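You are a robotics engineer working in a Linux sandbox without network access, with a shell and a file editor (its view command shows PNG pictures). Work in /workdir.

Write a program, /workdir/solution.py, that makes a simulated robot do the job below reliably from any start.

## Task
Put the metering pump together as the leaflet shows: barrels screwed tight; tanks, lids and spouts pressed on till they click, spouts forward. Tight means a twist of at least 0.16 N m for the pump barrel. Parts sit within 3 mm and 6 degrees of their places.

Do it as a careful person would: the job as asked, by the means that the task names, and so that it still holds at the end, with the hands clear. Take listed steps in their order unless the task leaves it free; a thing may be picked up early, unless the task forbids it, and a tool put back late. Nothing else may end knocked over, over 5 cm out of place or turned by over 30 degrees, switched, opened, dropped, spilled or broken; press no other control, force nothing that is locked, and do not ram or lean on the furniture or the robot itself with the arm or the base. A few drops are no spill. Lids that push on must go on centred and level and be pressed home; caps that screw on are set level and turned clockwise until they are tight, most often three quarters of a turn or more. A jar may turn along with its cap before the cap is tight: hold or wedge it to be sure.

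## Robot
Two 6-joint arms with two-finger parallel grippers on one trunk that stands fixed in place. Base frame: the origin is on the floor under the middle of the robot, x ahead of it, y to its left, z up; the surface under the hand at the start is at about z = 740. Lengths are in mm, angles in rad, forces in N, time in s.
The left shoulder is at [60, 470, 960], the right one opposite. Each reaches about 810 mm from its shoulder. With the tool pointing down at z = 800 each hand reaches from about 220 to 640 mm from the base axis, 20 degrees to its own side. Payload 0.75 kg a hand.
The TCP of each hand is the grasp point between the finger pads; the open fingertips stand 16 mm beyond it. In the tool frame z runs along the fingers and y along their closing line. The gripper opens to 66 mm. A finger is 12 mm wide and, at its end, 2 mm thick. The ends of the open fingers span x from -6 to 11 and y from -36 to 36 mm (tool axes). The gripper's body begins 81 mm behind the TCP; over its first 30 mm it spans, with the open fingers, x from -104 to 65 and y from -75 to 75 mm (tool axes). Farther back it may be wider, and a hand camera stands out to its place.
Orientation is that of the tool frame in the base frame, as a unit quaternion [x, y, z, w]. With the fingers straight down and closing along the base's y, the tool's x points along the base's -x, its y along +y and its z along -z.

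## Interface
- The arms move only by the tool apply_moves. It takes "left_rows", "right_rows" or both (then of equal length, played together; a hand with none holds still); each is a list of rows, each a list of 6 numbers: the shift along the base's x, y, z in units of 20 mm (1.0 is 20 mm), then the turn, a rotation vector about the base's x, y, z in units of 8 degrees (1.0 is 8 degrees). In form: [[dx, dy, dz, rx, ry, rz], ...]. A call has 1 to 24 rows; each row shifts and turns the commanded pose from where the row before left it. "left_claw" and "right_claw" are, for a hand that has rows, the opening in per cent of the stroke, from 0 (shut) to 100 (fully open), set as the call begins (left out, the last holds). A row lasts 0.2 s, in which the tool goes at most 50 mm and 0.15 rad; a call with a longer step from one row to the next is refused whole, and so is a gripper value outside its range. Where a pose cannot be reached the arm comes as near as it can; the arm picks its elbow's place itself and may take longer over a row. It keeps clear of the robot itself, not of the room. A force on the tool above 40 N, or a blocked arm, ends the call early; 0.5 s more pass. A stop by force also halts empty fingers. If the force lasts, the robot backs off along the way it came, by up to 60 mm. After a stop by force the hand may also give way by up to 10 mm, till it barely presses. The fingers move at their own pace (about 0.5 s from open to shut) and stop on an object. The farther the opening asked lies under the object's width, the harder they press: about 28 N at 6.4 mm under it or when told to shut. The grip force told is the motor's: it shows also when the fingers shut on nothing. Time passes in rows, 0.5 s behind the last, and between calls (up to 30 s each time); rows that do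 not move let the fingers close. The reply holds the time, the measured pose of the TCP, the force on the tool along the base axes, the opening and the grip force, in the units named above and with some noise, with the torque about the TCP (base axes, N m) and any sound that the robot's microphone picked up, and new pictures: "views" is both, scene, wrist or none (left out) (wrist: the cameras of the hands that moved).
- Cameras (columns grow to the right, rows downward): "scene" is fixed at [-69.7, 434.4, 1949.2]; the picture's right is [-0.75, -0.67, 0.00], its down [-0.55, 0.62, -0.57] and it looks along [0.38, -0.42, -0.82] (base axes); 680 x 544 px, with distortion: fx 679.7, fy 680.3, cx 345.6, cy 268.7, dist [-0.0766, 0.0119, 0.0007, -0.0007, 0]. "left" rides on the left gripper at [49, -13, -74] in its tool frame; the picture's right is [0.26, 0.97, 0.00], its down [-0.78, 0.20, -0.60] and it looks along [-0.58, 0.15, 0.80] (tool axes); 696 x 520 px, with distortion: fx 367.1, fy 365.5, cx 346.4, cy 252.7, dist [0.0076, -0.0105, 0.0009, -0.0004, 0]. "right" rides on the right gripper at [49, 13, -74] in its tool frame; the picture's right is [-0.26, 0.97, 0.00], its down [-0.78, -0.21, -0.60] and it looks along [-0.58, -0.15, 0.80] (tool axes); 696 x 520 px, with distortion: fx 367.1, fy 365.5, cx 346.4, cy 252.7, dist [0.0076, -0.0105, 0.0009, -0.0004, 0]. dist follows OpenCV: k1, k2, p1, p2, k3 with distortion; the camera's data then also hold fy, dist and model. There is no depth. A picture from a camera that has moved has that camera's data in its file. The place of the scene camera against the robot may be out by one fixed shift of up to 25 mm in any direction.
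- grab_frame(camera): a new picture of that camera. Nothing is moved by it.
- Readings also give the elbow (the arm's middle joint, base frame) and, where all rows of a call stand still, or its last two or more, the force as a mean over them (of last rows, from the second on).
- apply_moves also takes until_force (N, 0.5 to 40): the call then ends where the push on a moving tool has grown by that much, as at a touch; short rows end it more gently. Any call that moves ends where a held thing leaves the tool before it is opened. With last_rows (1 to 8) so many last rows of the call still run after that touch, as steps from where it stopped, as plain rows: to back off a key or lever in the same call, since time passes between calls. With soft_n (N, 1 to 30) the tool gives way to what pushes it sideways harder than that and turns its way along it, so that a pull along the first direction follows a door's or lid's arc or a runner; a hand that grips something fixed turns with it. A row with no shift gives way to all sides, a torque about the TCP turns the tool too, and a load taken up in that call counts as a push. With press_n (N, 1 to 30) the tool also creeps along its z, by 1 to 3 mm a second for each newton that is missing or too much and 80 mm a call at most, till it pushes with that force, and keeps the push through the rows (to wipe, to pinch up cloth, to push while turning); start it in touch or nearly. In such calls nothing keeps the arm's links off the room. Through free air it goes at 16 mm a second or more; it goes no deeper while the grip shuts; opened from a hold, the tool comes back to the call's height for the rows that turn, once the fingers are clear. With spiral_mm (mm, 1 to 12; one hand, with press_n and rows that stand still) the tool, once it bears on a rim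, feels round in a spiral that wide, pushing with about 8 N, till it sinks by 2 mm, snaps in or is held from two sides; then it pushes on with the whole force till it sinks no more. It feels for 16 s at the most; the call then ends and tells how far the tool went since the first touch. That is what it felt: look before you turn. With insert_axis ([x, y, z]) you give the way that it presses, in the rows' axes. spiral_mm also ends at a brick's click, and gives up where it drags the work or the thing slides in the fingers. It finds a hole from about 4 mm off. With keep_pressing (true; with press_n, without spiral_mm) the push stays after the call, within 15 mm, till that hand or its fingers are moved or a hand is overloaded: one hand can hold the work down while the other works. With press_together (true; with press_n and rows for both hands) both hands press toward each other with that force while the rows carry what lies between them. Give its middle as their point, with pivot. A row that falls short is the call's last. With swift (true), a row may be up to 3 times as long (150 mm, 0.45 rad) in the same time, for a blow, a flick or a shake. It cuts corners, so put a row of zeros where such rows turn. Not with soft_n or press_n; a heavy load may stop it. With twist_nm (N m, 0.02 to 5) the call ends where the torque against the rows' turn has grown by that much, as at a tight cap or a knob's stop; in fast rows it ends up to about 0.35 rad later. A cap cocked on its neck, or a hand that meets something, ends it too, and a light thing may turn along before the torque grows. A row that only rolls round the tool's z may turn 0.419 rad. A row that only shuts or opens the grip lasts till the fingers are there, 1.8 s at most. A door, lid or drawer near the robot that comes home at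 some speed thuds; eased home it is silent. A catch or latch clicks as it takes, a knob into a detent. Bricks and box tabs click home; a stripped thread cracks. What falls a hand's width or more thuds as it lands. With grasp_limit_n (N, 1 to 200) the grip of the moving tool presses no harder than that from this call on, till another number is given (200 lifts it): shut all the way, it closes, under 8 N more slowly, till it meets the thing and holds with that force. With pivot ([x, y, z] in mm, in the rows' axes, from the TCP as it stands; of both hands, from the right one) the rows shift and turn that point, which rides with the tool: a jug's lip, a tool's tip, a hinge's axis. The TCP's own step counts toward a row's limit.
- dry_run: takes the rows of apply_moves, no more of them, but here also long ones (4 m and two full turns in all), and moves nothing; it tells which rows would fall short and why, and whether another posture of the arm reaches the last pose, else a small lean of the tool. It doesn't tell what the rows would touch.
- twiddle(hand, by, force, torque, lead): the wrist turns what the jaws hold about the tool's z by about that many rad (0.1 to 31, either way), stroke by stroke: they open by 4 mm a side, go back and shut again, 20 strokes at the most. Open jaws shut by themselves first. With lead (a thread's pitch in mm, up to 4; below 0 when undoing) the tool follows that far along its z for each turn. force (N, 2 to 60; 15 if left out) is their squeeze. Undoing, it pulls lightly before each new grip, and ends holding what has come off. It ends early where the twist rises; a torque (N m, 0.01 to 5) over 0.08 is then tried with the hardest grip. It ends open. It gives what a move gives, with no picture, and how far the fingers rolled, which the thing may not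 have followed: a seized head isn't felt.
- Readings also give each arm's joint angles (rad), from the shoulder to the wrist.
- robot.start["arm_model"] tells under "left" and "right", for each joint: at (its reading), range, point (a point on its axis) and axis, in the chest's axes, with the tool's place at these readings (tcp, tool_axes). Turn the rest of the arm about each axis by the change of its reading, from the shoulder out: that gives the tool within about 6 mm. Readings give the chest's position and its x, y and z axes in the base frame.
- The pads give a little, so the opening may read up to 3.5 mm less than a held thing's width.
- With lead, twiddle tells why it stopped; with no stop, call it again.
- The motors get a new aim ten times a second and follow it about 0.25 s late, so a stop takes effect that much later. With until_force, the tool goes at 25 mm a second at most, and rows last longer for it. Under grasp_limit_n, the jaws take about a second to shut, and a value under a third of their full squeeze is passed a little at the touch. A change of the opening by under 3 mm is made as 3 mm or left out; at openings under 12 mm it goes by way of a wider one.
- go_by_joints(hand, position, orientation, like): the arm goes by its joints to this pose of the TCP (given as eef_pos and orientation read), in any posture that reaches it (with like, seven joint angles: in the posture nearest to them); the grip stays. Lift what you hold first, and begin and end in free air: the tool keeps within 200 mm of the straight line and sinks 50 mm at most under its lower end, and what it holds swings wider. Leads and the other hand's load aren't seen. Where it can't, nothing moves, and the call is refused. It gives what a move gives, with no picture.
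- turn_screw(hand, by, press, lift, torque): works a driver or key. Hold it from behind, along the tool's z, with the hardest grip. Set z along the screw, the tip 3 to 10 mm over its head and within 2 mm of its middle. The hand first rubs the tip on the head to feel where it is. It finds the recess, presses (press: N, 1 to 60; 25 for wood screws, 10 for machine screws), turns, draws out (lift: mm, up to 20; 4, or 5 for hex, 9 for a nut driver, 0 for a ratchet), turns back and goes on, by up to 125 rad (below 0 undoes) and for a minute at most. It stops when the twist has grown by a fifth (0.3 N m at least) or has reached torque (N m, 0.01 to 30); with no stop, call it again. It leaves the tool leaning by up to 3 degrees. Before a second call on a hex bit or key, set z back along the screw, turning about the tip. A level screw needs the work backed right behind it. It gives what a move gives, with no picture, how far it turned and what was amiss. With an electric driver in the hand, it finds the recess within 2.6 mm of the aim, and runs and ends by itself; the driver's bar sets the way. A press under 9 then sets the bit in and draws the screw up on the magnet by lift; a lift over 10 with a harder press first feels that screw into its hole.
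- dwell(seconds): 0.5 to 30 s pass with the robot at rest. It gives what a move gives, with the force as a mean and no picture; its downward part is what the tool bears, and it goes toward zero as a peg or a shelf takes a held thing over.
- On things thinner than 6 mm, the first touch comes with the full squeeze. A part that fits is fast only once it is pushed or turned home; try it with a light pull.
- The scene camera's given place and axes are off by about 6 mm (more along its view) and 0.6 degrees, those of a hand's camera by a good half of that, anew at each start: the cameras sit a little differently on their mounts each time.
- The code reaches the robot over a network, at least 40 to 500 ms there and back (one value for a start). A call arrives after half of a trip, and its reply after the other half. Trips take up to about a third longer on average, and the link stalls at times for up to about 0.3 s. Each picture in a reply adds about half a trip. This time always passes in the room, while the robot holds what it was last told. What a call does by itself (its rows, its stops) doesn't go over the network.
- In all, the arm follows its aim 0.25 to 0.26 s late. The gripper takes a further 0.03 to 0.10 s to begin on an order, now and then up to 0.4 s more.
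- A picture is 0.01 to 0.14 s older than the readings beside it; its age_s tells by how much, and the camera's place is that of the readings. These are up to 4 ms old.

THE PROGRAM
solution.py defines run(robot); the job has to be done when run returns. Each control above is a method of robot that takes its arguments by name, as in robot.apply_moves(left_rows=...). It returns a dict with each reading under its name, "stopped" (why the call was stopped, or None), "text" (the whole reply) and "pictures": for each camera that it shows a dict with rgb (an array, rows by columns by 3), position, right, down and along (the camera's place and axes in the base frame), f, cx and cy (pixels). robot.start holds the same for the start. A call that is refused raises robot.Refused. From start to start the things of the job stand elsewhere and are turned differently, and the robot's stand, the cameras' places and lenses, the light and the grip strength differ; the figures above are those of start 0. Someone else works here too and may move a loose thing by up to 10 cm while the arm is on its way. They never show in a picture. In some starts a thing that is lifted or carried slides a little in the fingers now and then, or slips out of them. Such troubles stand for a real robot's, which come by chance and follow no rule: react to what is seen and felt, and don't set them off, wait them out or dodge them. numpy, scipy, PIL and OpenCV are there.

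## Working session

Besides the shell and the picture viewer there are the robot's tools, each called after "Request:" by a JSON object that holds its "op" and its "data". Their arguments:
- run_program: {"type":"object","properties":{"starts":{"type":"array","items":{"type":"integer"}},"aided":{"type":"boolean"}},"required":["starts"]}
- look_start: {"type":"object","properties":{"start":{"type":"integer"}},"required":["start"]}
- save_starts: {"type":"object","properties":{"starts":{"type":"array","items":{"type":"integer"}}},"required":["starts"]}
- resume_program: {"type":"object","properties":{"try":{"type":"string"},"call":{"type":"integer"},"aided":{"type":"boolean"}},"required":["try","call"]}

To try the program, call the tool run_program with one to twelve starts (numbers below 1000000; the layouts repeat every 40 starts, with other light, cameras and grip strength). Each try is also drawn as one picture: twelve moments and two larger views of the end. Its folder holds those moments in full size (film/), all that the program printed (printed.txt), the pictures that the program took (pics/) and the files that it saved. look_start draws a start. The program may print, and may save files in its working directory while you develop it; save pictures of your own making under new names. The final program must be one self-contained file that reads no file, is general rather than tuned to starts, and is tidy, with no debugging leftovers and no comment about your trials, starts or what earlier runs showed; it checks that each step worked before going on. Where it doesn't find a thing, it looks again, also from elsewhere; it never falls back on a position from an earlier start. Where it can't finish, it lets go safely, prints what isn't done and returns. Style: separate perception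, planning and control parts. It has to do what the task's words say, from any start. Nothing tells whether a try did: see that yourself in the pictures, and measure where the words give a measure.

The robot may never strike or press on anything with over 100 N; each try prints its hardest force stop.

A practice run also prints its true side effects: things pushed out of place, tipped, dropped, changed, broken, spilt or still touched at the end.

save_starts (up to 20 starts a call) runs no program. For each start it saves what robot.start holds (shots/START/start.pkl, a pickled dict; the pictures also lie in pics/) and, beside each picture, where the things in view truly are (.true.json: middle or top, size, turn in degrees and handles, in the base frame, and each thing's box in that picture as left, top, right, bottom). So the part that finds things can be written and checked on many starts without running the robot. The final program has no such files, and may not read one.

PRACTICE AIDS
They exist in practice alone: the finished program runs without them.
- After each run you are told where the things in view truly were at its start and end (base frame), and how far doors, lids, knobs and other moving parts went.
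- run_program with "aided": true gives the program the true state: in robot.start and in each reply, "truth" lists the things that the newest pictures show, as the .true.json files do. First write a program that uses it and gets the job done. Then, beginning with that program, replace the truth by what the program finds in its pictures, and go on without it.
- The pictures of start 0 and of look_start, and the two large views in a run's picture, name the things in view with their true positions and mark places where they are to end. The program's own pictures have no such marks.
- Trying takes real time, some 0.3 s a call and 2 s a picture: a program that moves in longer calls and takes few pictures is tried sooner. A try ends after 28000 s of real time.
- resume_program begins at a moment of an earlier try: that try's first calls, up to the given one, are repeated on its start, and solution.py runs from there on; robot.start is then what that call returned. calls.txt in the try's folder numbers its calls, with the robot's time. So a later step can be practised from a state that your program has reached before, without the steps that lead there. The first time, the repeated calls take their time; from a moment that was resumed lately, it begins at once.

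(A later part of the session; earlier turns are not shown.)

```bash
cd /workdir/src; cat a_geometry.py b_shapes.py b2_kit.py
```

```text
import functools
import itertools
import math
from dataclasses import dataclass, replace

import cv2
import numpy as np
from scipy.optimize import least_squares
from scipy.spatial import ConvexHull
from scipy.spatial.transform import Rotation

# =============================================================================================
# Geometry
# =============================================================================================

X, Y, Z = np.eye(3)
DOWN = np.diag([-1.0, 1.0, -1.0])


def unit(v):
    return v / (np.linalg.norm(v, axis=-1, keepdims=True) + 1e-12)


def rot_y(angle):
    c, s = math.cos(angle), math.sin(angle)
    return np.array([[c, 0, s], [0, 1, 0], [-s, 0, c]])


def rot_z(angle):
    c, s = math.cos(angle), math.sin(angle)
    return np.array([[c, -s, 0], [s, c, 0], [0, 0, 1]])


def from_rotvec(v):
    return cv2.Rodrigues(np.array(v, float))[0]


def to_rotvec(R):
    sine = np.array([R[2, 1] - R[1, 2], R[0, 2] - R[2, 0], R[1, 0] - R[0, 1]]) / 2
    angle = math.atan2(math.hypot(*sine), (R.trace() - 1) / 2)
    return sine / np.sinc(angle / math.pi) if angle < 3 else Rotation.from_matrix(R).as_rotvec()


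def align(a, b):
    """The smallest rotation that takes direction a to direction b."""
    axis = np.cross(a, b)
    if np.linalg.norm(axis) < 1e-9:
        return np.eye(3) if a @ b > 0 else from_rotvec(unit(np.cross(a, [0.6, 0.8, 0])) * math.pi)
    return from_rotvec(unit(axis) * math.atan2(np.linalg.norm(axis), a @ b))


def wrap(angle):
    return (angle + math.pi) % (2 * math.pi) - math.pi


def pose(p=(0, 0, 0), R=None):
    T = np.eye(4)
    T[:3, 3] = p
    if R is not None:
        T[:3, :3] = R
    return T


def inverse(T):
    return pose(-T[:3, :3].T @ T[:3, 3], T[:3, :3].T)


def move(T, points):
    return np.asarray(points) @ T[:3, :3].T + T[:3, 3]


def shifted(T, shift):
    return pose(T[:3, 3] + shift, T[:3, :3])


def turned(T, R, pivot):
    return pose(pivot + R @ (T[:3, 3] - pivot), R @ T[:3, :3])


def displaced(T, step):
    """T shifted by step[:3] and turned about its own origin by step[3:], both in outer axes."""
    return pose(T[:3, 3] + step[:3], from_rotvec(step[3:]) @ T[:3, :3])


def difference(T, start):
    """The step for which displaced(start, step) is T."""
    return np.r_[T[:3, 3] - start[:3, 3], to_rotvec(T[:3, :3] @ start[:3, :3].T)]


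def tilt_of(T):
    return math.acos(min(1.0, max(-1.0, T[2, 2])))


def yaw_of(T):
    return math.atan2(T[1, 0] - T[0, 1], T[0, 0] + T[1, 1])


def ramp(x, low, high):
    return np.clip((x - low) / (high - low), 0, 1)


TRACE=[] #dev
def trace(*a): [f(*a) for f in TRACE] #dev
from a_geometry import *
# =============================================================================================
# The kit: shapes of the parts and their places on the pump base (mm)
# =============================================================================================

GREEN, BLUE, RED, BRASS, WOOD, GREY, WHITE, BLACK, UNKNOWN = range(9)


class Shape:
    """A union of cylinders (end, end, radius, material) and boxes (corner, corner, material)."""

    def __init__(self, rods=(), boxes=()):
        self.foot = np.array([r[0] for r in rods], float).reshape(-1, 3)
        span = np.array([r[1] for r in rods], float).reshape(-1, 3) - self.foot
        self.axis, self.length = unit(span), np.linalg.norm(span, axis=1)
        self.radius = np.array([r[2] for r in rods], float)
        self.low = np.array([b[0] for b in boxes], float).reshape(-1, 3)
        self.high = np.array([b[1] for b in boxes], float).reshape(-1, 3)
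        self.material = np.array([piece[-1] for piece in (*rods, *boxes)])
        self._sample_edges()
        self._sample_surface()
        ends = np.array([self.edge_points.min(0), self.edge_points.max(0)])
        self.centre, self.top = ends.mean(0), ends[1, 2]
        self.bound = np.linalg.norm(self.edge_points - self.centre, axis=1).max()

    def _sample_edges(self):
        """Points along the rims and box edges, and along the axes for the cylinders' flanks."""
        edges, flanks = [], []
        for k, (foot, axis, length, radius) in enumerate(
                zip(self.foot, self.axis, self.length, self.radius)):
            count = int(np.clip(radius * 4, 12, 72))
            angle = np.arange(count) * 2 * math.pi / count
            out = np.c_[np.cos(angle), np.sin(angle), np.zeros(count)] @ align(Z, axis).T
            gap = 2 * math.pi * radius / count
            for height in (0, length) if length > 0.5 else (length,):
                edges += [(foot + axis * height + o * radius, np.cross(axis, o) * gap, k) for o in out]
            count = int(length / 2)
            flanks += [(foot + axis * length * (i + 0.5) / count, axis * length / count, k)
                       for i in range(count)]
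        for k, (low, high) in enumerate(zip(self.low, self.high), len(self.foot)):
            for along, a, b in itertools.product(range(3), (0, 1), (0, 1)):
                count = int(np.clip((high - low)[along] / 2.5, 1, 50))
                step = np.eye(3)[along] * (high - low) / count
                start = low + np.roll([0, a, b], along) * (high - low)
                edges += [(start + step * (i + 0.5), step, k) for i in range(count)]
        self.edge_points, self.edge_steps, self.edge_pieces = map(np.array, zip(*edges))
        self.flanks = tuple(map(np.array, zip(*flanks))) if flanks else None

    def _sample_surface(self):
        """Points all over the cylinders and along the boxes' edges."""
        points = [self.edge_points[self.edge_pieces >= len(self.foot)]]
        for foot, axis, length, radius in zip(self.foot, self.axis, self.length, self.radius):
            rings = [(radius, height) for height in np.linspace(0, length, int(length / 6) + 2)]
            rings += itertools.product(np.arange(radius - 6, 0, -6), (0, length))
            for size, height in rings:
                angle = np.linspace(0, 2 * math.pi, int(size) + 5, endpoint=False)
                ring = np.c_[np.cos(angle), np.sin(angle), 0 * angle] * size
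                points.append(foot + axis * height + ring @ align(Z, axis).T)
        points = np.vstack(points)
        self.surface = points[self.distance(points) > -0.5]

    def edges(self, eye):
        """Points that may lie on an outline seen from the eye, their tangents and their pieces."""
        if self.flanks is None:
            return self.edge_points, self.edge_steps, self.edge_pieces
        centre, step, piece = self.flanks
        axis, radius = self.axis[piece], self.radius[piece, None]
        out = eye - centre
        out -= axis * (out * axis).sum(1, keepdims=True)
        ratio = np.minimum(radius / (np.linalg.norm(out, axis=1, keepdims=True) + 1e-9), 1)
        middle = centre + unit(out) * radius * ratio
        side = np.cross(axis, unit(out)) * radius * np.sqrt(1 - ratio ** 2)
        return (np.vstack([self.edge_points, middle + side, middle - side]),
                np.vstack([self.edge_steps, step, step]), np.r_[self.edge_pieces, piece, piece])

    def cast(self, eye, rays):
        """How far each unit ray goes to the shape (inf if it misses), and the piece that it hits."""
        start = eye - self.foot
        start_along = (start * self.axis).sum(1)
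        ray_along = rays @ self.axis.T + 1e-12
        a = np.maximum(1 - ray_along ** 2, 1e-12)
        b = rays @ start.T - ray_along * start_along
        c = (start ** 2).sum(1) - start_along ** 2 - self.radius ** 2
        root = np.sqrt(np.maximum(b * b - a * c, 0))
        caps = -start_along / ray_along, (self.length - start_along) / ray_along
        slabs = [(corner - eye) / (rays[:, None] + 1e-12) for corner in (self.low, self.high)]
        enter = np.hstack([np.maximum((-b - root) / a, np.minimum(*caps)), np.minimum(*slabs).max(2)])
        leave = np.hstack([np.minimum((-b + root) / a, np.maximum(*caps)), np.maximum(*slabs).min(2)])
        enter[(enter >= leave) | (enter < 0)] = np.inf
        return enter.min(1), enter.argmin(1)

    def distance(self, points):
        """Signed distance of each point from the shape."""
        start = points[:, None] - self.foot
        along = (start * self.axis).sum(2)
        rods = np.stack([np.sqrt(np.maximum((start ** 2).sum(2) - along ** 2, 0)) - self.radius,
                         np.abs(along - self.length / 2) - self.length / 2], 2)
        boxes = np.maximum(self.low - points[:, None], points[:, None] - self.high)
        return np.hstack([np.linalg.norm(np.maximum(d, 0), axis=2) + np.minimum(d.max(2), 0)
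                          for d in (rods, boxes)]).min(1)


def stack(sections, at=(0, 0)):
    """Upright cylinders (bottom, top, radius, material) on one axis."""
    return [((*at, bottom), (*at, top), radius, material) for bottom, top, radius, material in sections]


from b_shapes import *

PLATE_TOP, TABLE_TOP = 30.0, -10.0
SIDES = {BLUE: 1, RED: -1}
BOSS, SPIGOT, NIPPLE = np.array([-18.0, 45.0]), np.array([52.0, 45.0]), np.array([-68.0, 20.5])


def base_shape():
    rods = []
    for colour, boss_mark, boss, spigot_mark, spigot in ((BLUE, 21.3, 11.8, 30.8, 11.55), (RED, 19.3, 9.95, 24.75, 9.8)):
        side = [1, SIDES[colour]]
        rods += stack([(30, 30.1, boss_mark, colour), (30, 39.5, boss, BRASS)], BOSS * side)
        rods += stack([(30, 30.1, spigot_mark, colour), (30, 40.7, spigot, BRASS)], SPIGOT * side)
        rods += stack([(30, 40, 3.9, BRASS)], NIPPLE * side)
    return Shape(rods, [((-83.6, -83.4, 6.6), (86.3, 83.4, 30), GREY), ((-95, -100, 0), (95, 100, 6.6), BLACK)])


BASE = base_shape()
BOARD = Shape(boxes=[((-135, -440, TABLE_TOP), (205, 440, 0), GREEN)])
TABLE = Shape(boxes=[((-400, -900, TABLE_TOP - 30), (600, 900, TABLE_TOP), GREY)])
LEAFLET = Shape(boxes=[((0, -210, 0), (2, 210, 282), WHITE)])
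LEAFLET_LEAN = math.radians(20)


@dataclass(eq=False)
class Kind:
    """A kind of part. Its frame has the origin in the middle of its foot and z along its axis."""
    name: str
    family: str
    colour: int
    shape: Shape
    grips: list             # (height on the axis, width there, depth beyond the TCP)
    seat: float             # height of its foot over the foot of what it goes on
    entry: float            # how far it slides in before it is home
    push: float             # N that seat it
    round: bool = True


def barrel(name, colour, radius, bore):
    shape = Shape(stack([(0, 11, radius + 2.1, colour), (11, 57.5, radius, colour), (57.5, 57.6, bore, BLACK)]))
    return Kind(name, "barrel", colour, shape, [(44, 2 * radius, 3), (32, 2 * radius, 6)], PLATE_TOP, 9.5, 6)


def tank(name, colour, radius):
    shape = Shape(stack([(0, 13.6, radius, colour), (13.6, 94.2, radius, WHITE), (94.2, 94.3, radius - 3.1, UNKNOWN)]))
    return Kind(name, "tank", colour, shape, [(72, 2 * radius, 3), (56, 2 * radius, 6)], PLATE_TOP, 33, 26)


def lid(name, colour, radius):
    shape = Shape(stack([(0, 6.7, radius - 6, colour), (6.7, 16.5, radius, colour), (16.5, 19, radius - 1.8, colour)]))
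    return Kind(name, "lid", colour, shape, [(13, 2 * radius, 9)], 88, 7, 26)


def piston(name, colour, radius):
    shape = Shape(stack([(0, 12, radius - 0.2, colour), (12, 16, radius, BLACK), (16, 21, radius - 0.2, colour),
                         (21, 60.7, 3.9, GREY), (60.7, 74.5, 5.9, colour), (74.5, 90.3, 2.95, GREY)]))
    return Kind(name, "piston", colour, shape, [(67, 12, 6)], 12, 46, 10)


def strainer():
    shape = Shape(stack([(0, 13, 5.8, BRASS), (13, 29.4, 5.8, GREY), (29.4, 32.6, 5.8, BRASS)]))
    return Kind("strainer", "strainer", BRASS, shape, [(27, 12, 8), (24, 12, 13)], 28, 13, 8)


def yoke():
    holes = [rod for side in (1, -1) for rod in stack([(14.6, 14.7, 3.66, BLACK)], (0, 44.6 * side))]
    shape = Shape(stack([(14.6, 26, 7, BLACK), (26, 36.8, 16.6, BLACK), (36.8, 39.5, 15, BLACK)]) + holes,
                  [((-10.7, -57.4, 0), (10.7, 57.4, 14.3), GREEN), ((-10.7, -57.4, 14.3), (10.7, 57.4, 14.6), GREY)])
    return Kind("yoke", "yoke", BLACK, shape, [(31, 34, 7)], 75, 16, 15, round=False)


def spout():
    tube = [(-out, 0, height) for out, height in
            ((0, 23.7), (0, 55), (3.1, 62.3), (10.5, 65.4), (41.4, 65.4), (46, 63.5), (47.9, 58.9), (47.9, 49.7))]
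    shape = Shape(stack([(0, 23.7, 9.85, BLACK)]) + [(a, b, 3, GREY) for a, b in zip(tube, tube[1:])])
    return Kind("spout", "spout", BLACK, shape, [(15, 20, 7), (44, 6, 4)], PLATE_TOP, 10, 26, round=False)


STRAINER, YOKE, SPOUT = strainer(), yoke(), spout()
LEAFLET_STEPS = [
    [barrel("blue barrel", BLUE, 16.25, 9.95), barrel("red barrel", RED, 14.25, 7.45)],
    [STRAINER, STRAINER],
    [tank("resin tank", BLUE, 28), tank("hardener tank", RED, 22)],
    [lid("blue lid", BLUE, 28.8), lid("red lid", RED, 22.8)],
    [piston("blue piston", BLUE, 9), piston("red piston", RED, 6.8)],
    [YOKE],
    [SPOUT, SPOUT]]
```

```bash
cd /workdir/src; cat c_vision.py c2_world.py d_finding.py
```

```text
from b2_kit import *
# =============================================================================================
# Perception: pictures, outlines and pose fitting
# =============================================================================================

BOARD_TINT = np.array([-0.22, -0.17])      # log(R/G) and log(B/G) of the board in white light
FINGER = [np.array(hull) for hull in (     # convex hulls in tool axes, y from the jaw's opening
    [(5.3, 0, 16), (-4.7, 0, 16), (5, 1, 16), (-4, 1, 16), (17, 6.5, -37), (16.4, 23.8, -36.4),
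     (-30.7, 7.5, -58.9), (-12, 20, -25), (0, 9.2, -59.4)],
    [(17, 6.3, -39), (22.5, 26, -43.3), (24, 9, -48), (25.1, 25, -47.7), (27, 10, -56), (25, 24.9, -54.5),
     (24, 11, -64), (17.4, 24.6, -62.1), (5, 11, -75), (2.7, 28.3, -72.3), (0, 7, -36), (0, 26, -36)])]


class Lighting:
    """How the green board looks to one camera; it gives the white point and the exposure."""

    def __init__(self):
        self.tint, self.level = BOARD_TINT, math.log(100)

    def update(self, red, blue, level):
        green, warm = -0.8 * red - 0.6 * blue, 0.6 * red - 0.8 * blue
        board = (green > 0.16) & (green < 0.5) & (np.abs(warm) < 0.3) & (level > math.log(45))
        if board.mean() > 0.03:
            self.tint = np.array([np.median(red[board]), np.median(blue[board])])
            self.level = np.median(level[board])


def material_maps(rgb, lighting):
    """For each pixel, how well it matches each material (0 to 1)."""
    logs = np.log(cv2.GaussianBlur(rgb, (0, 0), 0.8) + 8)
    red, blue, level = logs[..., 0] - logs[..., 1], logs[..., 2] - logs[..., 1], logs.max(2)
    lighting.update(red[::4, ::4], blue[::4, ::4], level[::4, ::4])
    white = (lighting.tint - BOARD_TINT).astype(np.float32)
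    red, blue, level = red - white[0], blue - white[1], level - np.float32(lighting.level)
    maps = np.zeros((UNKNOWN + 1, *level.shape), np.float32)
    maps[BLUE] = ramp(blue, 0.10, 0.26) * ramp(-red, 0.05, 0.2)
    maps[RED] = ramp(red + 0.6 * blue, 0.14, 0.32)
    maps[BRASS] = ramp(-blue - np.maximum(red, 0), 0.27, 0.45)
    rest = np.clip(1 - maps.sum(0), 0, 1)
    maps[WOOD] = rest * ramp(0.6 * red - 0.8 * blue, 0.2, 0.34)
    maps[GREEN] = (rest - maps[WOOD]) * ramp(-0.8 * red - 0.6 * blue, 0.10, 0.19) * ramp(level, -1.3, -0.9)
    neutral = rest - maps[WOOD] - maps[GREEN]
    maps[BLACK] = np.maximum(neutral * ramp(-level, 0.15, 0.55), ramp(-level, 1.0, 1.4))
    maps[WHITE] = neutral * ramp(level, -0.3, 0.1)
    maps[GREY] = neutral * ramp(level, -0.9, -0.5)
    return maps


class View:
    """One picture with the best known pose of its camera."""

    def __init__(self, picture, camera, lighting):
        self.rgb = np.asarray(picture["rgb"], np.float32)
        self.size = np.array(self.rgb.shape[1::-1])
        self.focal = np.array([picture["f"], picture.get("fy", picture["f"])])
        self.middle = np.array([picture["cx"], picture["cy"]])
        self.lens = np.array(picture.get("dist", np.zeros(5)), float)
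        self.camera = camera
        self.maps = (material_maps(self.rgb, lighting) * 255).astype(np.uint8)
        self.free = np.ones(self.rgb.shape[:2], np.uint8)

    @property
    def eye(self):
        return self.camera[:3, 3]

    def project(self, points):
        local = (points - self.eye) @ self.camera[:3, :3]
        flat = np.clip(local[..., :2] / np.maximum(local[..., 2:], 1e-3), -30, 30)
        return (flat + self._bend(np.clip(flat, -1.1, 1.1))) * self.focal + self.middle

    def rays(self, pixels):
        bent = (pixels - self.middle) / self.focal
        flat = bent - self._bend(bent - self._bend(bent))
        return unit(np.c_[flat, np.ones(len(flat))]) @ self.camera[:3, :3].T

    def _bend(self, flat):
        k1, k2, p1, p2, k3 = self.lens
        x, y = flat[..., 0], flat[..., 1]
        r2 = x * x + y * y
        radial = r2 * (k1 + r2 * (k2 + r2 * k3))
        return np.stack([x * radial + 2 * p1 * x * y + p2 * (r2 + 2 * x * x),
                         y * radial + 2 * p2 * x * y + p1 * (r2 + 2 * y * y)], -1)

    def _index(self, pixels):
        at = np.clip(np.rint(pixels), 0, self.size - 1).astype(int)
        return at[..., 1], at[..., 0]

    def sees(self, pixels):
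        inside = ((pixels > 2) & (pixels < self.size - 3)).all(-1)
        return inside & (self.free[self._index(pixels)] > 0)

    def match(self, material, pixels):
        return self.maps[(material, *self._index(pixels))] / np.float32(255)

    def finger_outlines(self, tool, opening):
        for hull, side in itertools.product(FINGER, (1, -1)):
            corners = self.project(move(tool, (hull + Y * opening / 2) * [1, side, 1]))
            yield cv2.convexHull(corners.astype(np.float32))[:, 0]

    def hide_fingers(self, tool, opening):
        self.free[:] = 1
        for outline in self.finger_outlines(tool, opening):
            cv2.fillConvexPoly(self.free, np.rint(outline).astype(np.int32), 0)
        self.free = cv2.erode(self.free, np.ones((7, 7), np.uint8))


def cast(scene, eye, rays):
    """Depth, material, body and piece that each ray meets in a list of (shape, pose)."""
    depth = np.full(len(rays), np.inf)
    material, body, piece = np.full(len(rays), UNKNOWN), np.full(len(rays), -1), np.full(len(rays), -1)
    for k, (shape, T) in enumerate(scene):
        to_centre = move(T, shape.centre) - eye
        near = np.flatnonzero(to_centre @ to_centre - (rays @ to_centre) ** 2 < (shape.bound + 1) ** 2)
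        if len(near):
            reach, hit = shape.cast(move(inverse(T), eye), rays[near] @ T[:3, :3])
            first = reach < depth[near]
            near, hit = near[first], hit[first]
            depth[near], material[near], body[near], piece[near] = reach[first], shape.material[hit], k, hit
    return depth, material, body, piece


@dataclass
class Outline:
    points: np.ndarray      # in the shape's frame
    pixels: np.ndarray
    normals: np.ndarray     # in the picture, pointing out of the piece
    inner: np.ndarray       # materials on both sides
    outer: np.ndarray
    weight: np.ndarray


def visible_outline(view, shape, T, others):
    """The edges of a shape that should show in a view as borders between materials."""
    points, steps, pieces = shape.edges(move(inverse(T), view.eye))
    pixels = view.project(move(T, points))
    tangents = view.project(move(T, points + steps * 0.01)) - pixels
    keep = view.sees(pixels)
    points, pixels, tangents, pieces = points[keep], pixels[keep], tangents[keep] * 100, pieces[keep]
    normals = unit(tangents[:, ::-1] * [1, -1])
    probes = np.vstack([pixels, pixels + normals * 0.8, pixels - normals * 0.8])
    depth, material, body, piece = (
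        a.reshape(3, -1) for a in cast([(shape, T), *others], view.eye, view.rays(probes)))
    own = (body == 0) & (piece == pieces)
    keep = (own[1] != own[2]) & (material[1] != material[2])
    keep &= depth[0] > np.linalg.norm(move(T, points) - view.eye, axis=1) - 1.5
    normals[own[1]] *= -1
    inner, outer = np.where(own[1], material[1:], material[:0:-1])
    weight = np.minimum(np.linalg.norm(tangents, axis=1) / 4, 1)
    return Outline(points[keep], pixels[keep], normals[keep], inner[keep], outer[keep], weight[keep])


def find_edges(view, outline, reach):
    """Offset of the best matching edge along each normal (px), and how clear it is (0 to 1)."""
    offsets = np.arange(-reach - 4, reach + 5)
    probes = outline.pixels[:, None] + outline.normals[:, None] * offsets[:, None]
    tangents = outline.normals[:, None, ::-1] * [1, -1]
    colours = sum(cv2.remap(view.rgb, (probes + tangents * k).astype(np.float32), None, cv2.INTER_LINEAR)
                  for k in (-1, 0, 1)) / 3

    def at(values, shift):
        return values[:, 4 + shift:len(offsets) - 4 + shift]

    def sides(material):
        match = view.match(material[:, None], probes)
        return (at(match, -2) + at(match, -3)) / 2, (at(match, 2) + at(match, 3)) / 2

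    step = (at(colours, 1) - at(colours, -1)) + 0.4 * (at(colours, 2) - at(colours, -2))
    slope = np.linalg.norm(step, axis=2)
    (inner_in, inner_out), (outer_in, outer_out) = sides(outline.inner), sides(outline.outer)
    contrast = np.clip(np.maximum(inner_in - inner_out, (outer_out - outer_in) * (0.5 + inner_in / 2)), 0, 1)
    clear = (contrast + 0.2 * inner_in) / 1.2 * slope / (slope + 15) * at(view.sees(probes), 0)
    clear[:, 1:-1] *= (slope[:, 1:-1] >= slope[:, :-2]) & (slope[:, 1:-1] >= slope[:, 2:])
    score = clear * np.exp(-0.5 * (offsets[4:-4] / reach) ** 2)
    best, rows = score[:, 1:-1].argmax(1) + 1, np.arange(len(score))
    before, peak, after = (slope[rows, best + k] for k in (-1, 0, 1))
    fraction = np.clip(0.5 * (after - before) / np.maximum(2 * peak - before - after, 1e-3), -0.5, 0.5)
    return best - reach + fraction, clear[rows, best]


@dataclass
class Fit:
    pose: np.ndarray
    information: np.ndarray     # inverse covariance of a step about the shape's origin
    found: float                # weight of the edges that were found where the shape has them
    expected: float             # weight of the edges that should show

    @property
    def share(self):
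        return self.found / max(self.expected, 1e-9)


def edge_equations(view, T, outline, reach):
    """Linear equations (rows, offsets, weights) that the edges of one view put on a step of T."""
    offsets, clear = find_edges(view, outline, reach)
    points = move(T, outline.points)
    slopes = np.stack([((view.project(points + axis * 0.01) - outline.pixels) * outline.normals).sum(1)
                       for axis in (X, Y, Z)], 1) * 100
    return np.c_[slopes, np.cross(points - T[:3, 3], slopes)], offsets, outline.weight * ramp(clear, 0.03, 0.5)


def fit_pose(views, shape, start, prior, others=(), reaches=(12, 8, 5, 3, 3), guess=None):
    """Moves a shape onto its edges in the views. The prior is an information matrix about start."""
    T, fit = start if guess is None else guess, Fit(start, np.zeros((6, 6)), 0.0, 0.0)
    for reach in reaches:
        outlines = [(view, visible_outline(view, shape, T, others)) for view in views]
        equations = [edge_equations(view, T, line, reach) for view, line in outlines if len(line.points)]
        if not equations:
            break
        rows, offsets, weights = map(np.concatenate, zip(*equations))
        away, step = difference(T, start), np.zeros(6)
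        for scale in np.geomspace(reach, max(reach / 6, 0.5), 6):
            trust = weights / (1 + ((offsets - rows @ step) / scale) ** 2) ** 2
            information = (rows.T * trust) @ rows / max(scale, 1) ** 2
            step = np.linalg.solve(information + prior, (rows.T * trust) @ offsets / max(scale, 1) ** 2 - prior @ away)
        T = displaced(T, step)
        fit = Fit(T, information, float(weights[np.abs(offsets - rows @ step) < 1.2].sum()),
                  float(sum(line.weight.sum() for _, line in outlines)))
    return fit


def spread(shift, turn):
    """An information matrix from standard deviations (mm and degrees, one or three of each)."""
    return np.diag(np.r_[np.ones(3) * shift, np.radians(np.ones(3) * turn)] ** -2.0)


def spread_about(T, frame, shift, turn):
    """The same for a pose T, with the deviations given about the origin and the axes of another frame."""
    axes, lever = frame[:3, :3].T, frame[:3, 3] - T[:3, 3]
    change = np.block([[axes, axes @ np.cross(np.eye(3), lever).T], [0 * axes, axes]])
    return change.T @ spread(shift, turn) @ change
from c_vision import *
# =============================================================================================
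# What is known of the table
# =============================================================================================


@dataclass(eq=False)
class Part:
    kind: Kind
    pose: np.ndarray = None     # None while it is not known, or in a hand
    side: int = 0               # of the pump on which it has been mounted: 1 left, -1 right
    mounted: bool = False


class World:
    """Poses are in the frame that the pump base had when it was first seen."""

    def __init__(self):
        self.base = pose()
        self.fixtures = [(BOARD, pose()), (TABLE, pose())]
        self.parts = [Part(kind) for step in LEAFLET_STEPS for kind in step]

    def bodies(self, *without):
        placed = [(part.kind.shape, part.pose) for part in self.parts if part.pose is not None and part not in without]
        return [(BASE, self.base)] + self.fixtures + placed

    def supports(self, kind, side):
        """The mounted parts that a part goes on; none for one that goes on the base."""
        below = {"lid": "tank", "piston": "barrel", "yoke": "piston"}.get(kind.family)
        return [part for part in self.parts if part.mounted and part.kind.family == below and side in (0, part.side)]

    def seat(self, kind, side):
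        """The pose in which a part is home."""
        supports = self.supports(kind, side)
        if not supports:
            socket = {"barrel": BOSS, "spout": NIPPLE}.get(kind.family, SPIGOT)
            return self.base @ pose([*socket * [1, side], kind.seat])
        mouths = [move(part.pose, Z * (kind.seat + kind.entry)) for part in supports]
        across = (mouths[0] - mouths[1]) * supports[0].side if len(mouths) > 1 else self.base[:3, 1]
        return pose(np.mean(mouths, 0) - Z * kind.entry, rot_z(math.atan2(-across[0], across[1])))
from c2_world import *
# =============================================================================================
# Perception: finding things
# =============================================================================================


def search_base(view, height, middle, span, yaws):
    """The level pose, with the plate's top at a height, in which the base's coloured marks fit a view best."""
    cell, half = 3.0, 30
    marks = np.mgrid[-half:half + 1, -half:half + 1].reshape(2, -1).T * cell
    count = int(span / cell) + half
    ground = middle + np.mgrid[-count:count + 1, -count:count + 1].transpose(1, 2, 0) * cell
    pixels = view.project(np.dstack([ground, np.full(ground.shape[:2], height)]))
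    blue, red, green = (view.match(material, pixels) * view.sees(pixels) for material in (BLUE, RED, GREEN))
    best = (-np.inf, None)
    for yaw in yaws:
        points = np.c_[marks @ rot_z(yaw)[:2, :2], np.full(len(marks), PLATE_TOP)]
        seen = cast([(BASE, pose())], Z * 1e4, unit(points - Z * 1e4))[1].reshape(2 * half + 1, -1)
        plate = (seen == GREY).astype(np.float32)
        score = sum(cv2.matchTemplate(found.astype(np.float32), (seen == material) * share - plate * blame, cv2.TM_CCORR)
                    for found, material, share, blame in
                    ((blue, BLUE, np.float32(1), 0.3), (red, RED, np.float32(1), 0.3), (green, GREEN, np.float32(0), 0.15)))
        row, column = np.unravel_index(score.argmax(), score.shape)
        share = score.max() / np.isin(seen, (BLUE, RED)).sum()
        if share > best[0]:
            best = share, pose([*ground[row + half, column + half], height - PLATE_TOP], rot_z(yaw))
    return best
```

```bash
cd /workdir/src; cat e_kinematics.py f_space.py f2_plan.py
```

```text
from d_finding import *
# =============================================================================================
# Kinematics and its calibration
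# =============================================================================================

UPPER_ARM, FOREARM, HAND, ELBOW_KINK = 305.8, 300.0, 199.7, 0.196
LOWEST = np.array([-2.9, -1.7, 0.54, -2.9, 0.35, -2.9])      # joint ranges, clear of singular postures
HIGHEST = np.array([2.9, 1.19, 2.75, 2.9, 2.05, 2.9])
JOINT_SIGNS = {"left": np.array([-1, 1, 1, -1, 1, -1]), "right": np.ones(6)}


def arm_chain(q):
    """The joints' points and axes and the tool's pose, from the shoulder."""
    R = rot_z(q[0])
    axes = [Z, R[:, 1], R[:, 1]]
    elbow = R @ rot_y(q[1] + ELBOW_KINK)[:, 2] * UPPER_ARM
    R = R @ rot_y(q[1] + q[2])
    wrist = elbow + R[:, 2] * FOREARM
    R = R @ rot_z(q[3])
    axes += [R[:, 2], R[:, 1]]
    R = R @ rot_y(q[4]) @ rot_z(q[5])
    return np.array([0 * Z, 0 * Z, elbow, wrist, wrist, wrist]), np.array([*axes, R[:, 2]]), \
        pose(wrist + R[:, 2] * HAND, R)


def jacobian(q):
    points, axes, tool = arm_chain(q)
    return np.vstack([np.cross(axes, tool[:3, 3] - points).T, axes.T])


def weight_torques(q):
    """What the arm's own weight puts on each joint (N mm)."""
    points, axes, tool = arm_chain(q)
    torques = np.zeros(6)
    for joints, weight, centre in ((2, 7.85, points[2] * 2 / 3), (3, 7.36, 0.4 * points[2] + 0.6 * points[3]),
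                                   (6, 7.36, move(tool, [-5, 0, -120]))):
        torques[:joints] -= weight * np.cross(axes, centre - points)[:joints, 2]
    return torques


def arm_joints(tools):
    """Joint angles for one or many tool poses from the shoulder; nan where out of reach."""
    wrist = tools[..., :3, 3] - tools[..., :3, 2] * HAND
    azimuth, radius = np.arctan2(wrist[..., 1], wrist[..., 0]), np.hypot(wrist[..., 0], wrist[..., 1])
    cosine = ((wrist ** 2).sum(-1) - UPPER_ARM ** 2 - FOREARM ** 2) / (2 * UPPER_ARM * FOREARM)
    bend = np.arccos(np.where(cosine < 1, cosine, np.nan))
    lean = np.arctan2(radius, wrist[..., 2]) - np.arctan2(FOREARM * np.sin(bend), UPPER_ARM + FOREARM * cosine)
    ca, sa, cs, ss = np.cos(azimuth), np.sin(azimuth), np.cos(lean + bend), np.sin(lean + bend)
    forearm = np.stack([np.stack(axis, -1) for axis in
                        ((ca * cs, sa * cs, -ss), (-sa, ca, 0 * ca), (ca * ss, sa * ss, cs))], -2)
    M = forearm @ tools[..., :3, :3]
    return np.stack([azimuth, lean - ELBOW_KINK, bend + ELBOW_KINK, np.arctan2(M[..., 1, 2], M[..., 0, 2]),
                     np.arccos(np.clip(M[..., 2, 2], -1, 1)), np.arctan2(M[..., 2, 1], -M[..., 2, 0])], -1)


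def in_range(q):
    return ((q > LOWEST) & (q < HIGHEST)).all(-1)


class Kinematics:
    """Where an arm's tool and camera truly are for its joint readings, learnt from views of the base.

    The world is the pump base's frame, with its origin on the board under the base's middle.
    """

    DOUBT = np.r_[0.01, 0.01, 0.01, 0.05, 0.05, 0.05,      # joint offsets
                  40, 40, 10, 0.01, 0.01, 0.1,             # the shoulder's pose
                  3, 3, 3, 0.006, 0.006, 0.004]            # the camera's mount

    def __init__(self, shoulder, mount):
        self.given, self.errors, self.sightings = (shoulder, mount), np.zeros(18), []
        self.offsets, self.shoulder, self.mount = self._model(self.errors)

    def _model(self, errors):
        return errors[:6], displaced(self.given[0], errors[6:12]), displaced(self.given[1], errors[12:])

    def tool(self, q):
        return self.shoulder @ arm_chain(q + self.offsets)[2]

    def camera(self, q):
        return self.tool(q) @ self.mount

    def links(self, q):
        """The places of the shoulder, the elbow and the wrist."""
        return move(self.shoulder, arm_chain(q + self.offsets)[0][1:4])

    def solve(self, tools):
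        return arm_joints(inverse(self.shoulder) @ tools) - self.offsets

    def learn(self, q, base_from_camera, information):
        noise = 4 * np.linalg.inv(information) + np.linalg.inv(spread(0.2, 0.05))
        self.sightings.append((q, base_from_camera, np.linalg.cholesky(np.linalg.inv(noise)).T))
        self.errors = self.DOUBT * least_squares(self._misfit, self.errors / self.DOUBT, loss="soft_l1",
                                                 f_scale=2.5, max_nfev=8).x
        self.offsets, self.shoulder, self.mount = self._model(self.errors)

    def _misfit(self, scaled):
        offsets, shoulder, mount = self._model(scaled * self.DOUBT)
        return np.concatenate([scaled] + [
            weight @ difference(shoulder @ arm_chain(q + offsets)[2] @ mount @ base, pose())
            for q, base, weight in self.sightings])
from e_kinematics import *
# =============================================================================================
# Planning: clearance and paths
# =============================================================================================


def box_corners(low, high):
    return np.array(list(itertools.product(*zip(low, high))), float)


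class Hulls:
    """Convex pieces of the hand's half with y above 0; the other half is their mirror image."""

    def __init__(self, pieces):
        planes = [np.unique(ConvexHull(corners).equations.round(4), axis=0) for corners in pieces]
        self.corners, self.planes = np.vstack(pieces), np.vstack(planes)
        self.starts = np.cumsum([0] + [len(p) for p in planes[:-1]])

    def distance(self, points):
        beyond = self.planes[:, :3] @ points.T + self.planes[:, 3:]
        return np.maximum.reduceat(beyond, self.starts).min(initial=np.inf)


FINGERS = Hulls([*FINGER, np.array([(-34, 7, -62), (27, 9, -55), (27, 26, -55), (-28, 26, -62),
                                    *box_corners((-24, 10, -81), (22, 30, -80))])])
PALM = Hulls([box_corners((-23, -75, -104), (23, 75, -78)),
              box_corners((-30, -28, -215), (28, 28, -100)),
              np.vstack([box_corners((44, -25, -94), (66, 25, -72)), box_corners((20, -8, -108), (24, 8, -92))]),
              np.vstack([box_corners((-104, -24, -135), (-60, 24, -86)), box_corners((-26, -18, -152), (-22, 18, -122))])])
FOREARM_RADIUS = 38.0


def hand_distances(points, opening):
    """How far points in tool axes are from the fingers and from the rest of the hand."""
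    points = points[(np.abs(points - [-20, 0, -100]) < [130, 115, 155]).all(1)]
    points[:, 1] = np.abs(points[:, 1])
    return FINGERS.distance(points - Y * opening / 2), PALM.distance(points)


class Space:
    """The things that a hand has to keep clear of."""

    FAR = 35.0

    def __init__(self, bodies):
        self.points = np.vstack([move(T, shape.surface) for shape, T in bodies])
        boxes = [(inverse(T), low, high) for shape, T in bodies for low, high in zip(shape.low, shape.high)]
        self.frames, self.low, self.high = map(np.array, zip(*boxes))

    def _box_distance(self, points):
        local = self.frames[:, :3, :3] @ points.T + self.frames[:, :3, 3:]
        return np.maximum(self.low[..., None] - local, local - self.high[..., None]).max(1).min()

    def hand_clearances(self, tool, opening):
        """Clearance of the fingers and of the rest of the hand."""
        distances = hand_distances(move(inverse(tool), self.points), opening)
        corners = FINGERS.corners + Y * opening / 2
        corners = np.vstack([corners, corners * [1, -1, 1]]), PALM.corners
        return [min(d, self._box_distance(move(tool, c)), self.FAR) for d, c in zip(distances, corners)]

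    def part_clearance(self, shape, T):
        local = move(inverse(T), self.points)
        local = local[((local - shape.centre) ** 2).sum(1) < (shape.bound + self.FAR) ** 2]
        return min(shape.distance(local).min(initial=self.FAR), self._box_distance(move(T, shape.surface[::2])))

    def forearm_clearance(self, elbow, wrist):
        span, out = elbow - wrist, self.points - wrist
        along = np.clip(out @ span / (span @ span), 0, 1)
        return min(np.linalg.norm(out - along[:, None] * span, axis=1).min(),
                   self._box_distance(wrist[None])) - FOREARM_RADIUS

    def clearance(self, kinematics, q, opening, load=None):
        """Clearance of the arm in a posture; load is a held shape and its pose in tool axes."""
        tool = kinematics.tool(q)
        gaps = [*self.hand_clearances(tool, opening), self.forearm_clearance(*kinematics.links(q)[1:])]
        return min(gaps + ([self.part_clearance(load[0], tool @ load[1])] if load else []))


def line(kinematics, start, end, step=8.0):
    """Postures along the straight way between two tool poses; None if it leaves the arm's reach."""
    change = difference(end, start)
    count = int(max(np.linalg.norm(change[:3]), 200 * np.linalg.norm(change[3:])) / step) + 1
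    path = kinematics.solve(np.array([displaced(start, change * (k + 1) / count) for k in range(count)]))
    return path if in_range(path).all() and np.abs(np.diff(path, axis=0)).max(initial=0) < 0.5 else None


def sweep(start, end, step=35.0):
    """Postures between two postures, about a step (mm) apart at the hand."""
    count = int(np.linalg.norm((end - start) * [600, 600, 450, 220, 220, 200]) / step) + 1
    return np.linspace(start, end, count + 1)[1:]


def route(kinematics, space, start, end, opening, load=None):
    """Postures to sweep through, one after the other, for a clear way from start to end; or None."""

    def gap(q):
        return space.clearance(kinematics, q, opening, load)

    def clear(first, last, margin):
        return all(gap(q) > margin for q in sweep(first, last, 15.0)[:-1])

    def exits(q):
        """Ways out of a posture, up or back, with what they cost."""
        tool, margin, found = kinematics.tool(q), min(gap(q) - 3, 12), [(0, q)]
        inward = unit((kinematics.shoulder - tool)[:3, 3] * [1, 1, 0])
        for way, extra in ((Z, 0), (-tool[:3, 2], 20), (unit(Z + inward), 40), (inward, 80)):
            last = q
            for distance in (40, 80, 130, 190):
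                via = kinematics.solve(shifted(tool, way * distance))
                if not (in_range(via) and clear(last, via, margin) and gap(via) > margin):
                    break
                found.append((distance + extra, via))
                last = via
        return [(cost, via) for cost, via in found if gap(via) > 14]

    if min(gap(start), gap(end)) > 20 and clear(start, end, 20):
        return [end]
    pairs = sorted(itertools.product(exits(start), exits(end)), key=lambda pair: pair[0][0] + pair[1][0])
    for margin in (22, 12):
        for (out, first), (back, last) in pairs:
            if min(gap(first), gap(last)) > margin and clear(first, last, margin):
                return [first] * (out > 0) + [last] + [end] * (back > 0)
    return None


def hand_attitudes(azimuths, pitches):
    """Tool axes that lean from straight down by each pitch toward each azimuth."""
    return np.array([rot_z(azimuth) @ rot_y(-pitch) @ DOWN for azimuth in azimuths for pitch in pitches])


def posture_cost(q):
    """Low for postures in the middle of the ranges, with the wrist little twisted."""
    cost = 0.5 * q[..., 3] ** 2 + 0.12 * q[..., 5] ** 2 + 3 * ramp(-q[..., 4], -0.7, -0.3) + 3 * ramp(-q[..., 2], -0.8, -0.4)
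    return np.where(in_range(q), cost, np.inf)


def viewpoint(kinematics, space, target, distance, opening, load=None, turn=0.0, pitch=0.0):
    """A clear posture from which the camera sees a target beside the fingers; or None.

    The hand is as nearly as it can be turned and pitched as asked against the arm's plane.
    """
    out = target - kinematics.shoulder[:3, 3]
    turns, pitches = np.radians(np.arange(-120, 121, 15)), np.radians(np.arange(-30, 61, 7.5))
    tools = np.tile(pose(), (len(turns) * len(pitches), 1, 1))
    tools[:, :3, :3] = hand_attitudes(math.atan2(out[1], out[0]) + turns, pitches)
    spot = move(kinematics.mount, unit(np.array([0, -0.33, 1])) * distance)
    tools[:, :3, 3] = target - tools[:, :3, :3] @ spot
    postures = kinematics.solve(tools)
    cost = 0.3 * posture_cost(postures) + (2 * (turns[:, None] - turn) ** 2 + 6 * (pitches - pitch) ** 2).ravel()
    for k in np.argsort(cost)[:np.isfinite(cost).sum()]:
        if space.clearance(kinematics, postures[k], opening, load) > 24:
            return postures[k]
    return None
from f_space import *
# =============================================================================================
# Planning: grasps and transfers
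# =============================================================================================

FULL_OPENING = 66.0
TURNS = np.array([pose(R=rot_z(angle)) for angle in np.radians(np.arange(0, 360, 15))])


@dataclass(eq=False)
class Grasp:
    tool: np.ndarray        # in the part's frame
    point: np.ndarray       # between the pads, in the part's frame
    width: float
    opening: float          # of the fingers on their way to and from the part
    back: float             # how far the open hand has to draw back to be clear of the part
    cost: float

    def standoff(self, tools):
        return tools @ pose(-Z * self.back)


@dataclass(eq=False)
class Station:
    """Where a part can be taken or left, in any of some poses that are as good as one another."""
    poses: np.ndarray
    lift: float             # how far straight up the part has to go from there
    swing: float = 0.0      # how far clockwise the hand has to be able to turn it there
    cost: float = 0.0

    def stages(self, part_poses, grasp_tools):
        """The tool's poses while it holds the part here."""
        tools = part_poses @ grasp_tools
        turns = np.linspace(0, -self.swing, 4)[1:] if self.swing else []
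        return [tools, pose(Z * self.lift) @ tools] + [part_poses @ pose(R=rot_z(a)) @ grasp_tools for a in turns]


def way_back(points, width):
    """An opening, and a distance to draw back, that free the hand from a part's points; or None."""
    for opening in np.minimum(width + np.array([14, 22, 30]), FULL_OPENING):
        for back in range(0, 130, 10):
            gap = min(hand_distances(points + Z * back, opening))
            if gap > 18:
                return opening, back
            if gap < 3.5:
                break
    return None


@functools.cache
def grasps_of(kind):
    """Ways to take a part, with the fingers closing across its axis."""
    azimuths = [0] if kind.round else np.radians(np.arange(0, 360, 15))
    pitches = np.radians(np.arange(-170, 181, 10) if kind.round else [-45, -30, -15, 0, 15, 30, 40, 50, 60, 75, 90, 110])
    grasps = []
    for rank, (height, width, depth) in enumerate(kind.grips):
        for attitude in hand_attitudes(azimuths, pitches):
            tool = pose(Z * height - attitude[:, 2] * depth, attitude)
            points = move(inverse(tool), kind.shape.surface)
            fingers, palm = hand_distances(points, width)
            if fingers > -0.8 and palm > 6 and (way := way_back(points, width)):
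                pitch = math.acos(min(1, -attitude[2, 2]))
                grasps.append(Grasp(tool, Z * height, width, *way, 0.3 * rank + 0.7 * pitch ** 2))
    return grasps


def reach_costs(kinematics, station, grasps):
    """For each grasp and each pose of the station, how awkward it is to reach (inf if it cannot be)."""
    stages = station.stages(station.poses[None], np.array([grasp.tool for grasp in grasps])[:, None])
    stages.append(stages[0] @ np.array([pose(-Z * grasp.back) for grasp in grasps])[:, None])
    postures = kinematics.solve(np.array(stages))
    lowest = (stages[0][..., 2, :3] @ PALM.corners.T).min(-1) + stages[0][..., 2, 3]
    steady = (np.abs(postures - postures[0]) < 1.2 + station.swing).all((0, 3))
    costs = np.full((len(grasps), len(TURNS)), np.inf)
    costs[:, :len(station.poses)] = np.where(steady & (lowest > TABLE_TOP), posture_cost(postures).max(0), np.inf)
    return costs


def crowding_cost(kinematics, space, tools, opening):
    """How tight it is for the hand in some poses (inf if it would touch)."""
    cost = 0.0
    for tool in tools:
        fingers, palm = space.hand_clearances(tool, opening)
        if fingers < 2 or palm < 7 or space.forearm_clearance(*kinematics.links(kinematics.solve(tool))[1:]) < 10:
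            return np.inf
        cost = max(cost, ramp(-fingers, -8, 0) + 2 * ramp(-palm, -20, -5))
    return cost


@dataclass
class Visit:
    """An arm with a grasp at a station."""
    arm: object
    grasp: Grasp
    station: Station
    pose: np.ndarray        # of the part

    @property
    def tool(self):
        return self.pose @ self.grasp.tool


class Transfer:
    """Finds how to bring a part to its seat, setting it down on the way where one grasp will not do."""

    def __init__(self, arms, kind, space, held=None):
        self.space, self.kind, self.held = space, kind, held
        self.grasps = {arm: grasps_of(kind) + ([held[1]] if held and held[0] is arm else []) for arm in arms}
        self.holds = [(arm, grasp) for arm in arms for grasp in self.grasps[arm]]
        self.grasp_costs = np.array([grasp.cost for _, grasp in self.holds])
        self.stations, self.costs, self.best, self.checked = [], [], [], set()

    def plan(self, start, seat, find_rests):
        """The visits that take up and put down the part on the first leg of its way; or None."""
        self._add([start, seat])
        if self.held:
            self.best[0][:] = [0 if hold == self.held else np.inf for hold in self.holds]
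        for stops in range(3):
            if stops == 1:
                self._add(find_rests())
            while chain := self._cheapest_chain(stops):
                if all(self._confirm(*link) for link in chain[bool(self.held):]):
                    return self._visit(*chain[0]), self._visit(*chain[1])
        return None

    def _add(self, stations):
        for station in stations:
            self.stations.append(station)
            self.costs.append(np.vstack([reach_costs(arm.kinematics, station, grasps) for arm, grasps in self.grasps.items()]))
            self.best.append(self.costs[-1].min(1))

    def _cheapest_chain(self, stops):
        """Pairs of indices (station, hold) for each taking and leaving, as far as the costs are known."""
        rests = np.array(self.best[2:]).reshape(-1, len(self.holds))
        if stops and not len(rests):
            return None
        to_go, levels = self.best[1] + self.grasp_costs, []
        for _ in range(stops):
            leave = rests + to_go
            arrive = rests + (leave.min(1) + [station.cost for station in self.stations[2:]])[:, None]
            levels.insert(0, (arrive, leave))
            to_go = arrive.min(0) + self.grasp_costs
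        hold = (self.best[0] + to_go).argmin()
        if np.isinf(self.best[0][hold] + to_go[hold]):
            return None
        chain = [(0, hold)]
        for arrive, leave in levels:
            rest = arrive[:, hold].argmin()
            chain += [(rest + 2, hold), (rest + 2, hold := leave[rest].argmin())]
        return chain + [(1, hold)]

    def _visit(self, station, hold):
        return Visit(*self.holds[hold], self.stations[station], self.stations[station].poses[self.costs[station][hold].argmin()])

    def _confirm(self, station, hold):
        """Adds the cost of crowding to a visit; true once the cheapest way to make it has been checked."""
        costs = self.costs[station][hold]
        if (station, hold, costs.argmin()) in self.checked:
            return True
        self.checked.add((station, hold, costs.argmin()))
        visit = self._visit(station, hold)
        tools = visit.station.stages(visit.pose, visit.grasp.tool) + [visit.grasp.standoff(visit.tool)]
        costs[costs.argmin()] += crowding_cost(visit.arm.kinematics, self.space, tools, visit.grasp.opening)
        self.best[station][hold] = costs.min()
        return False
```

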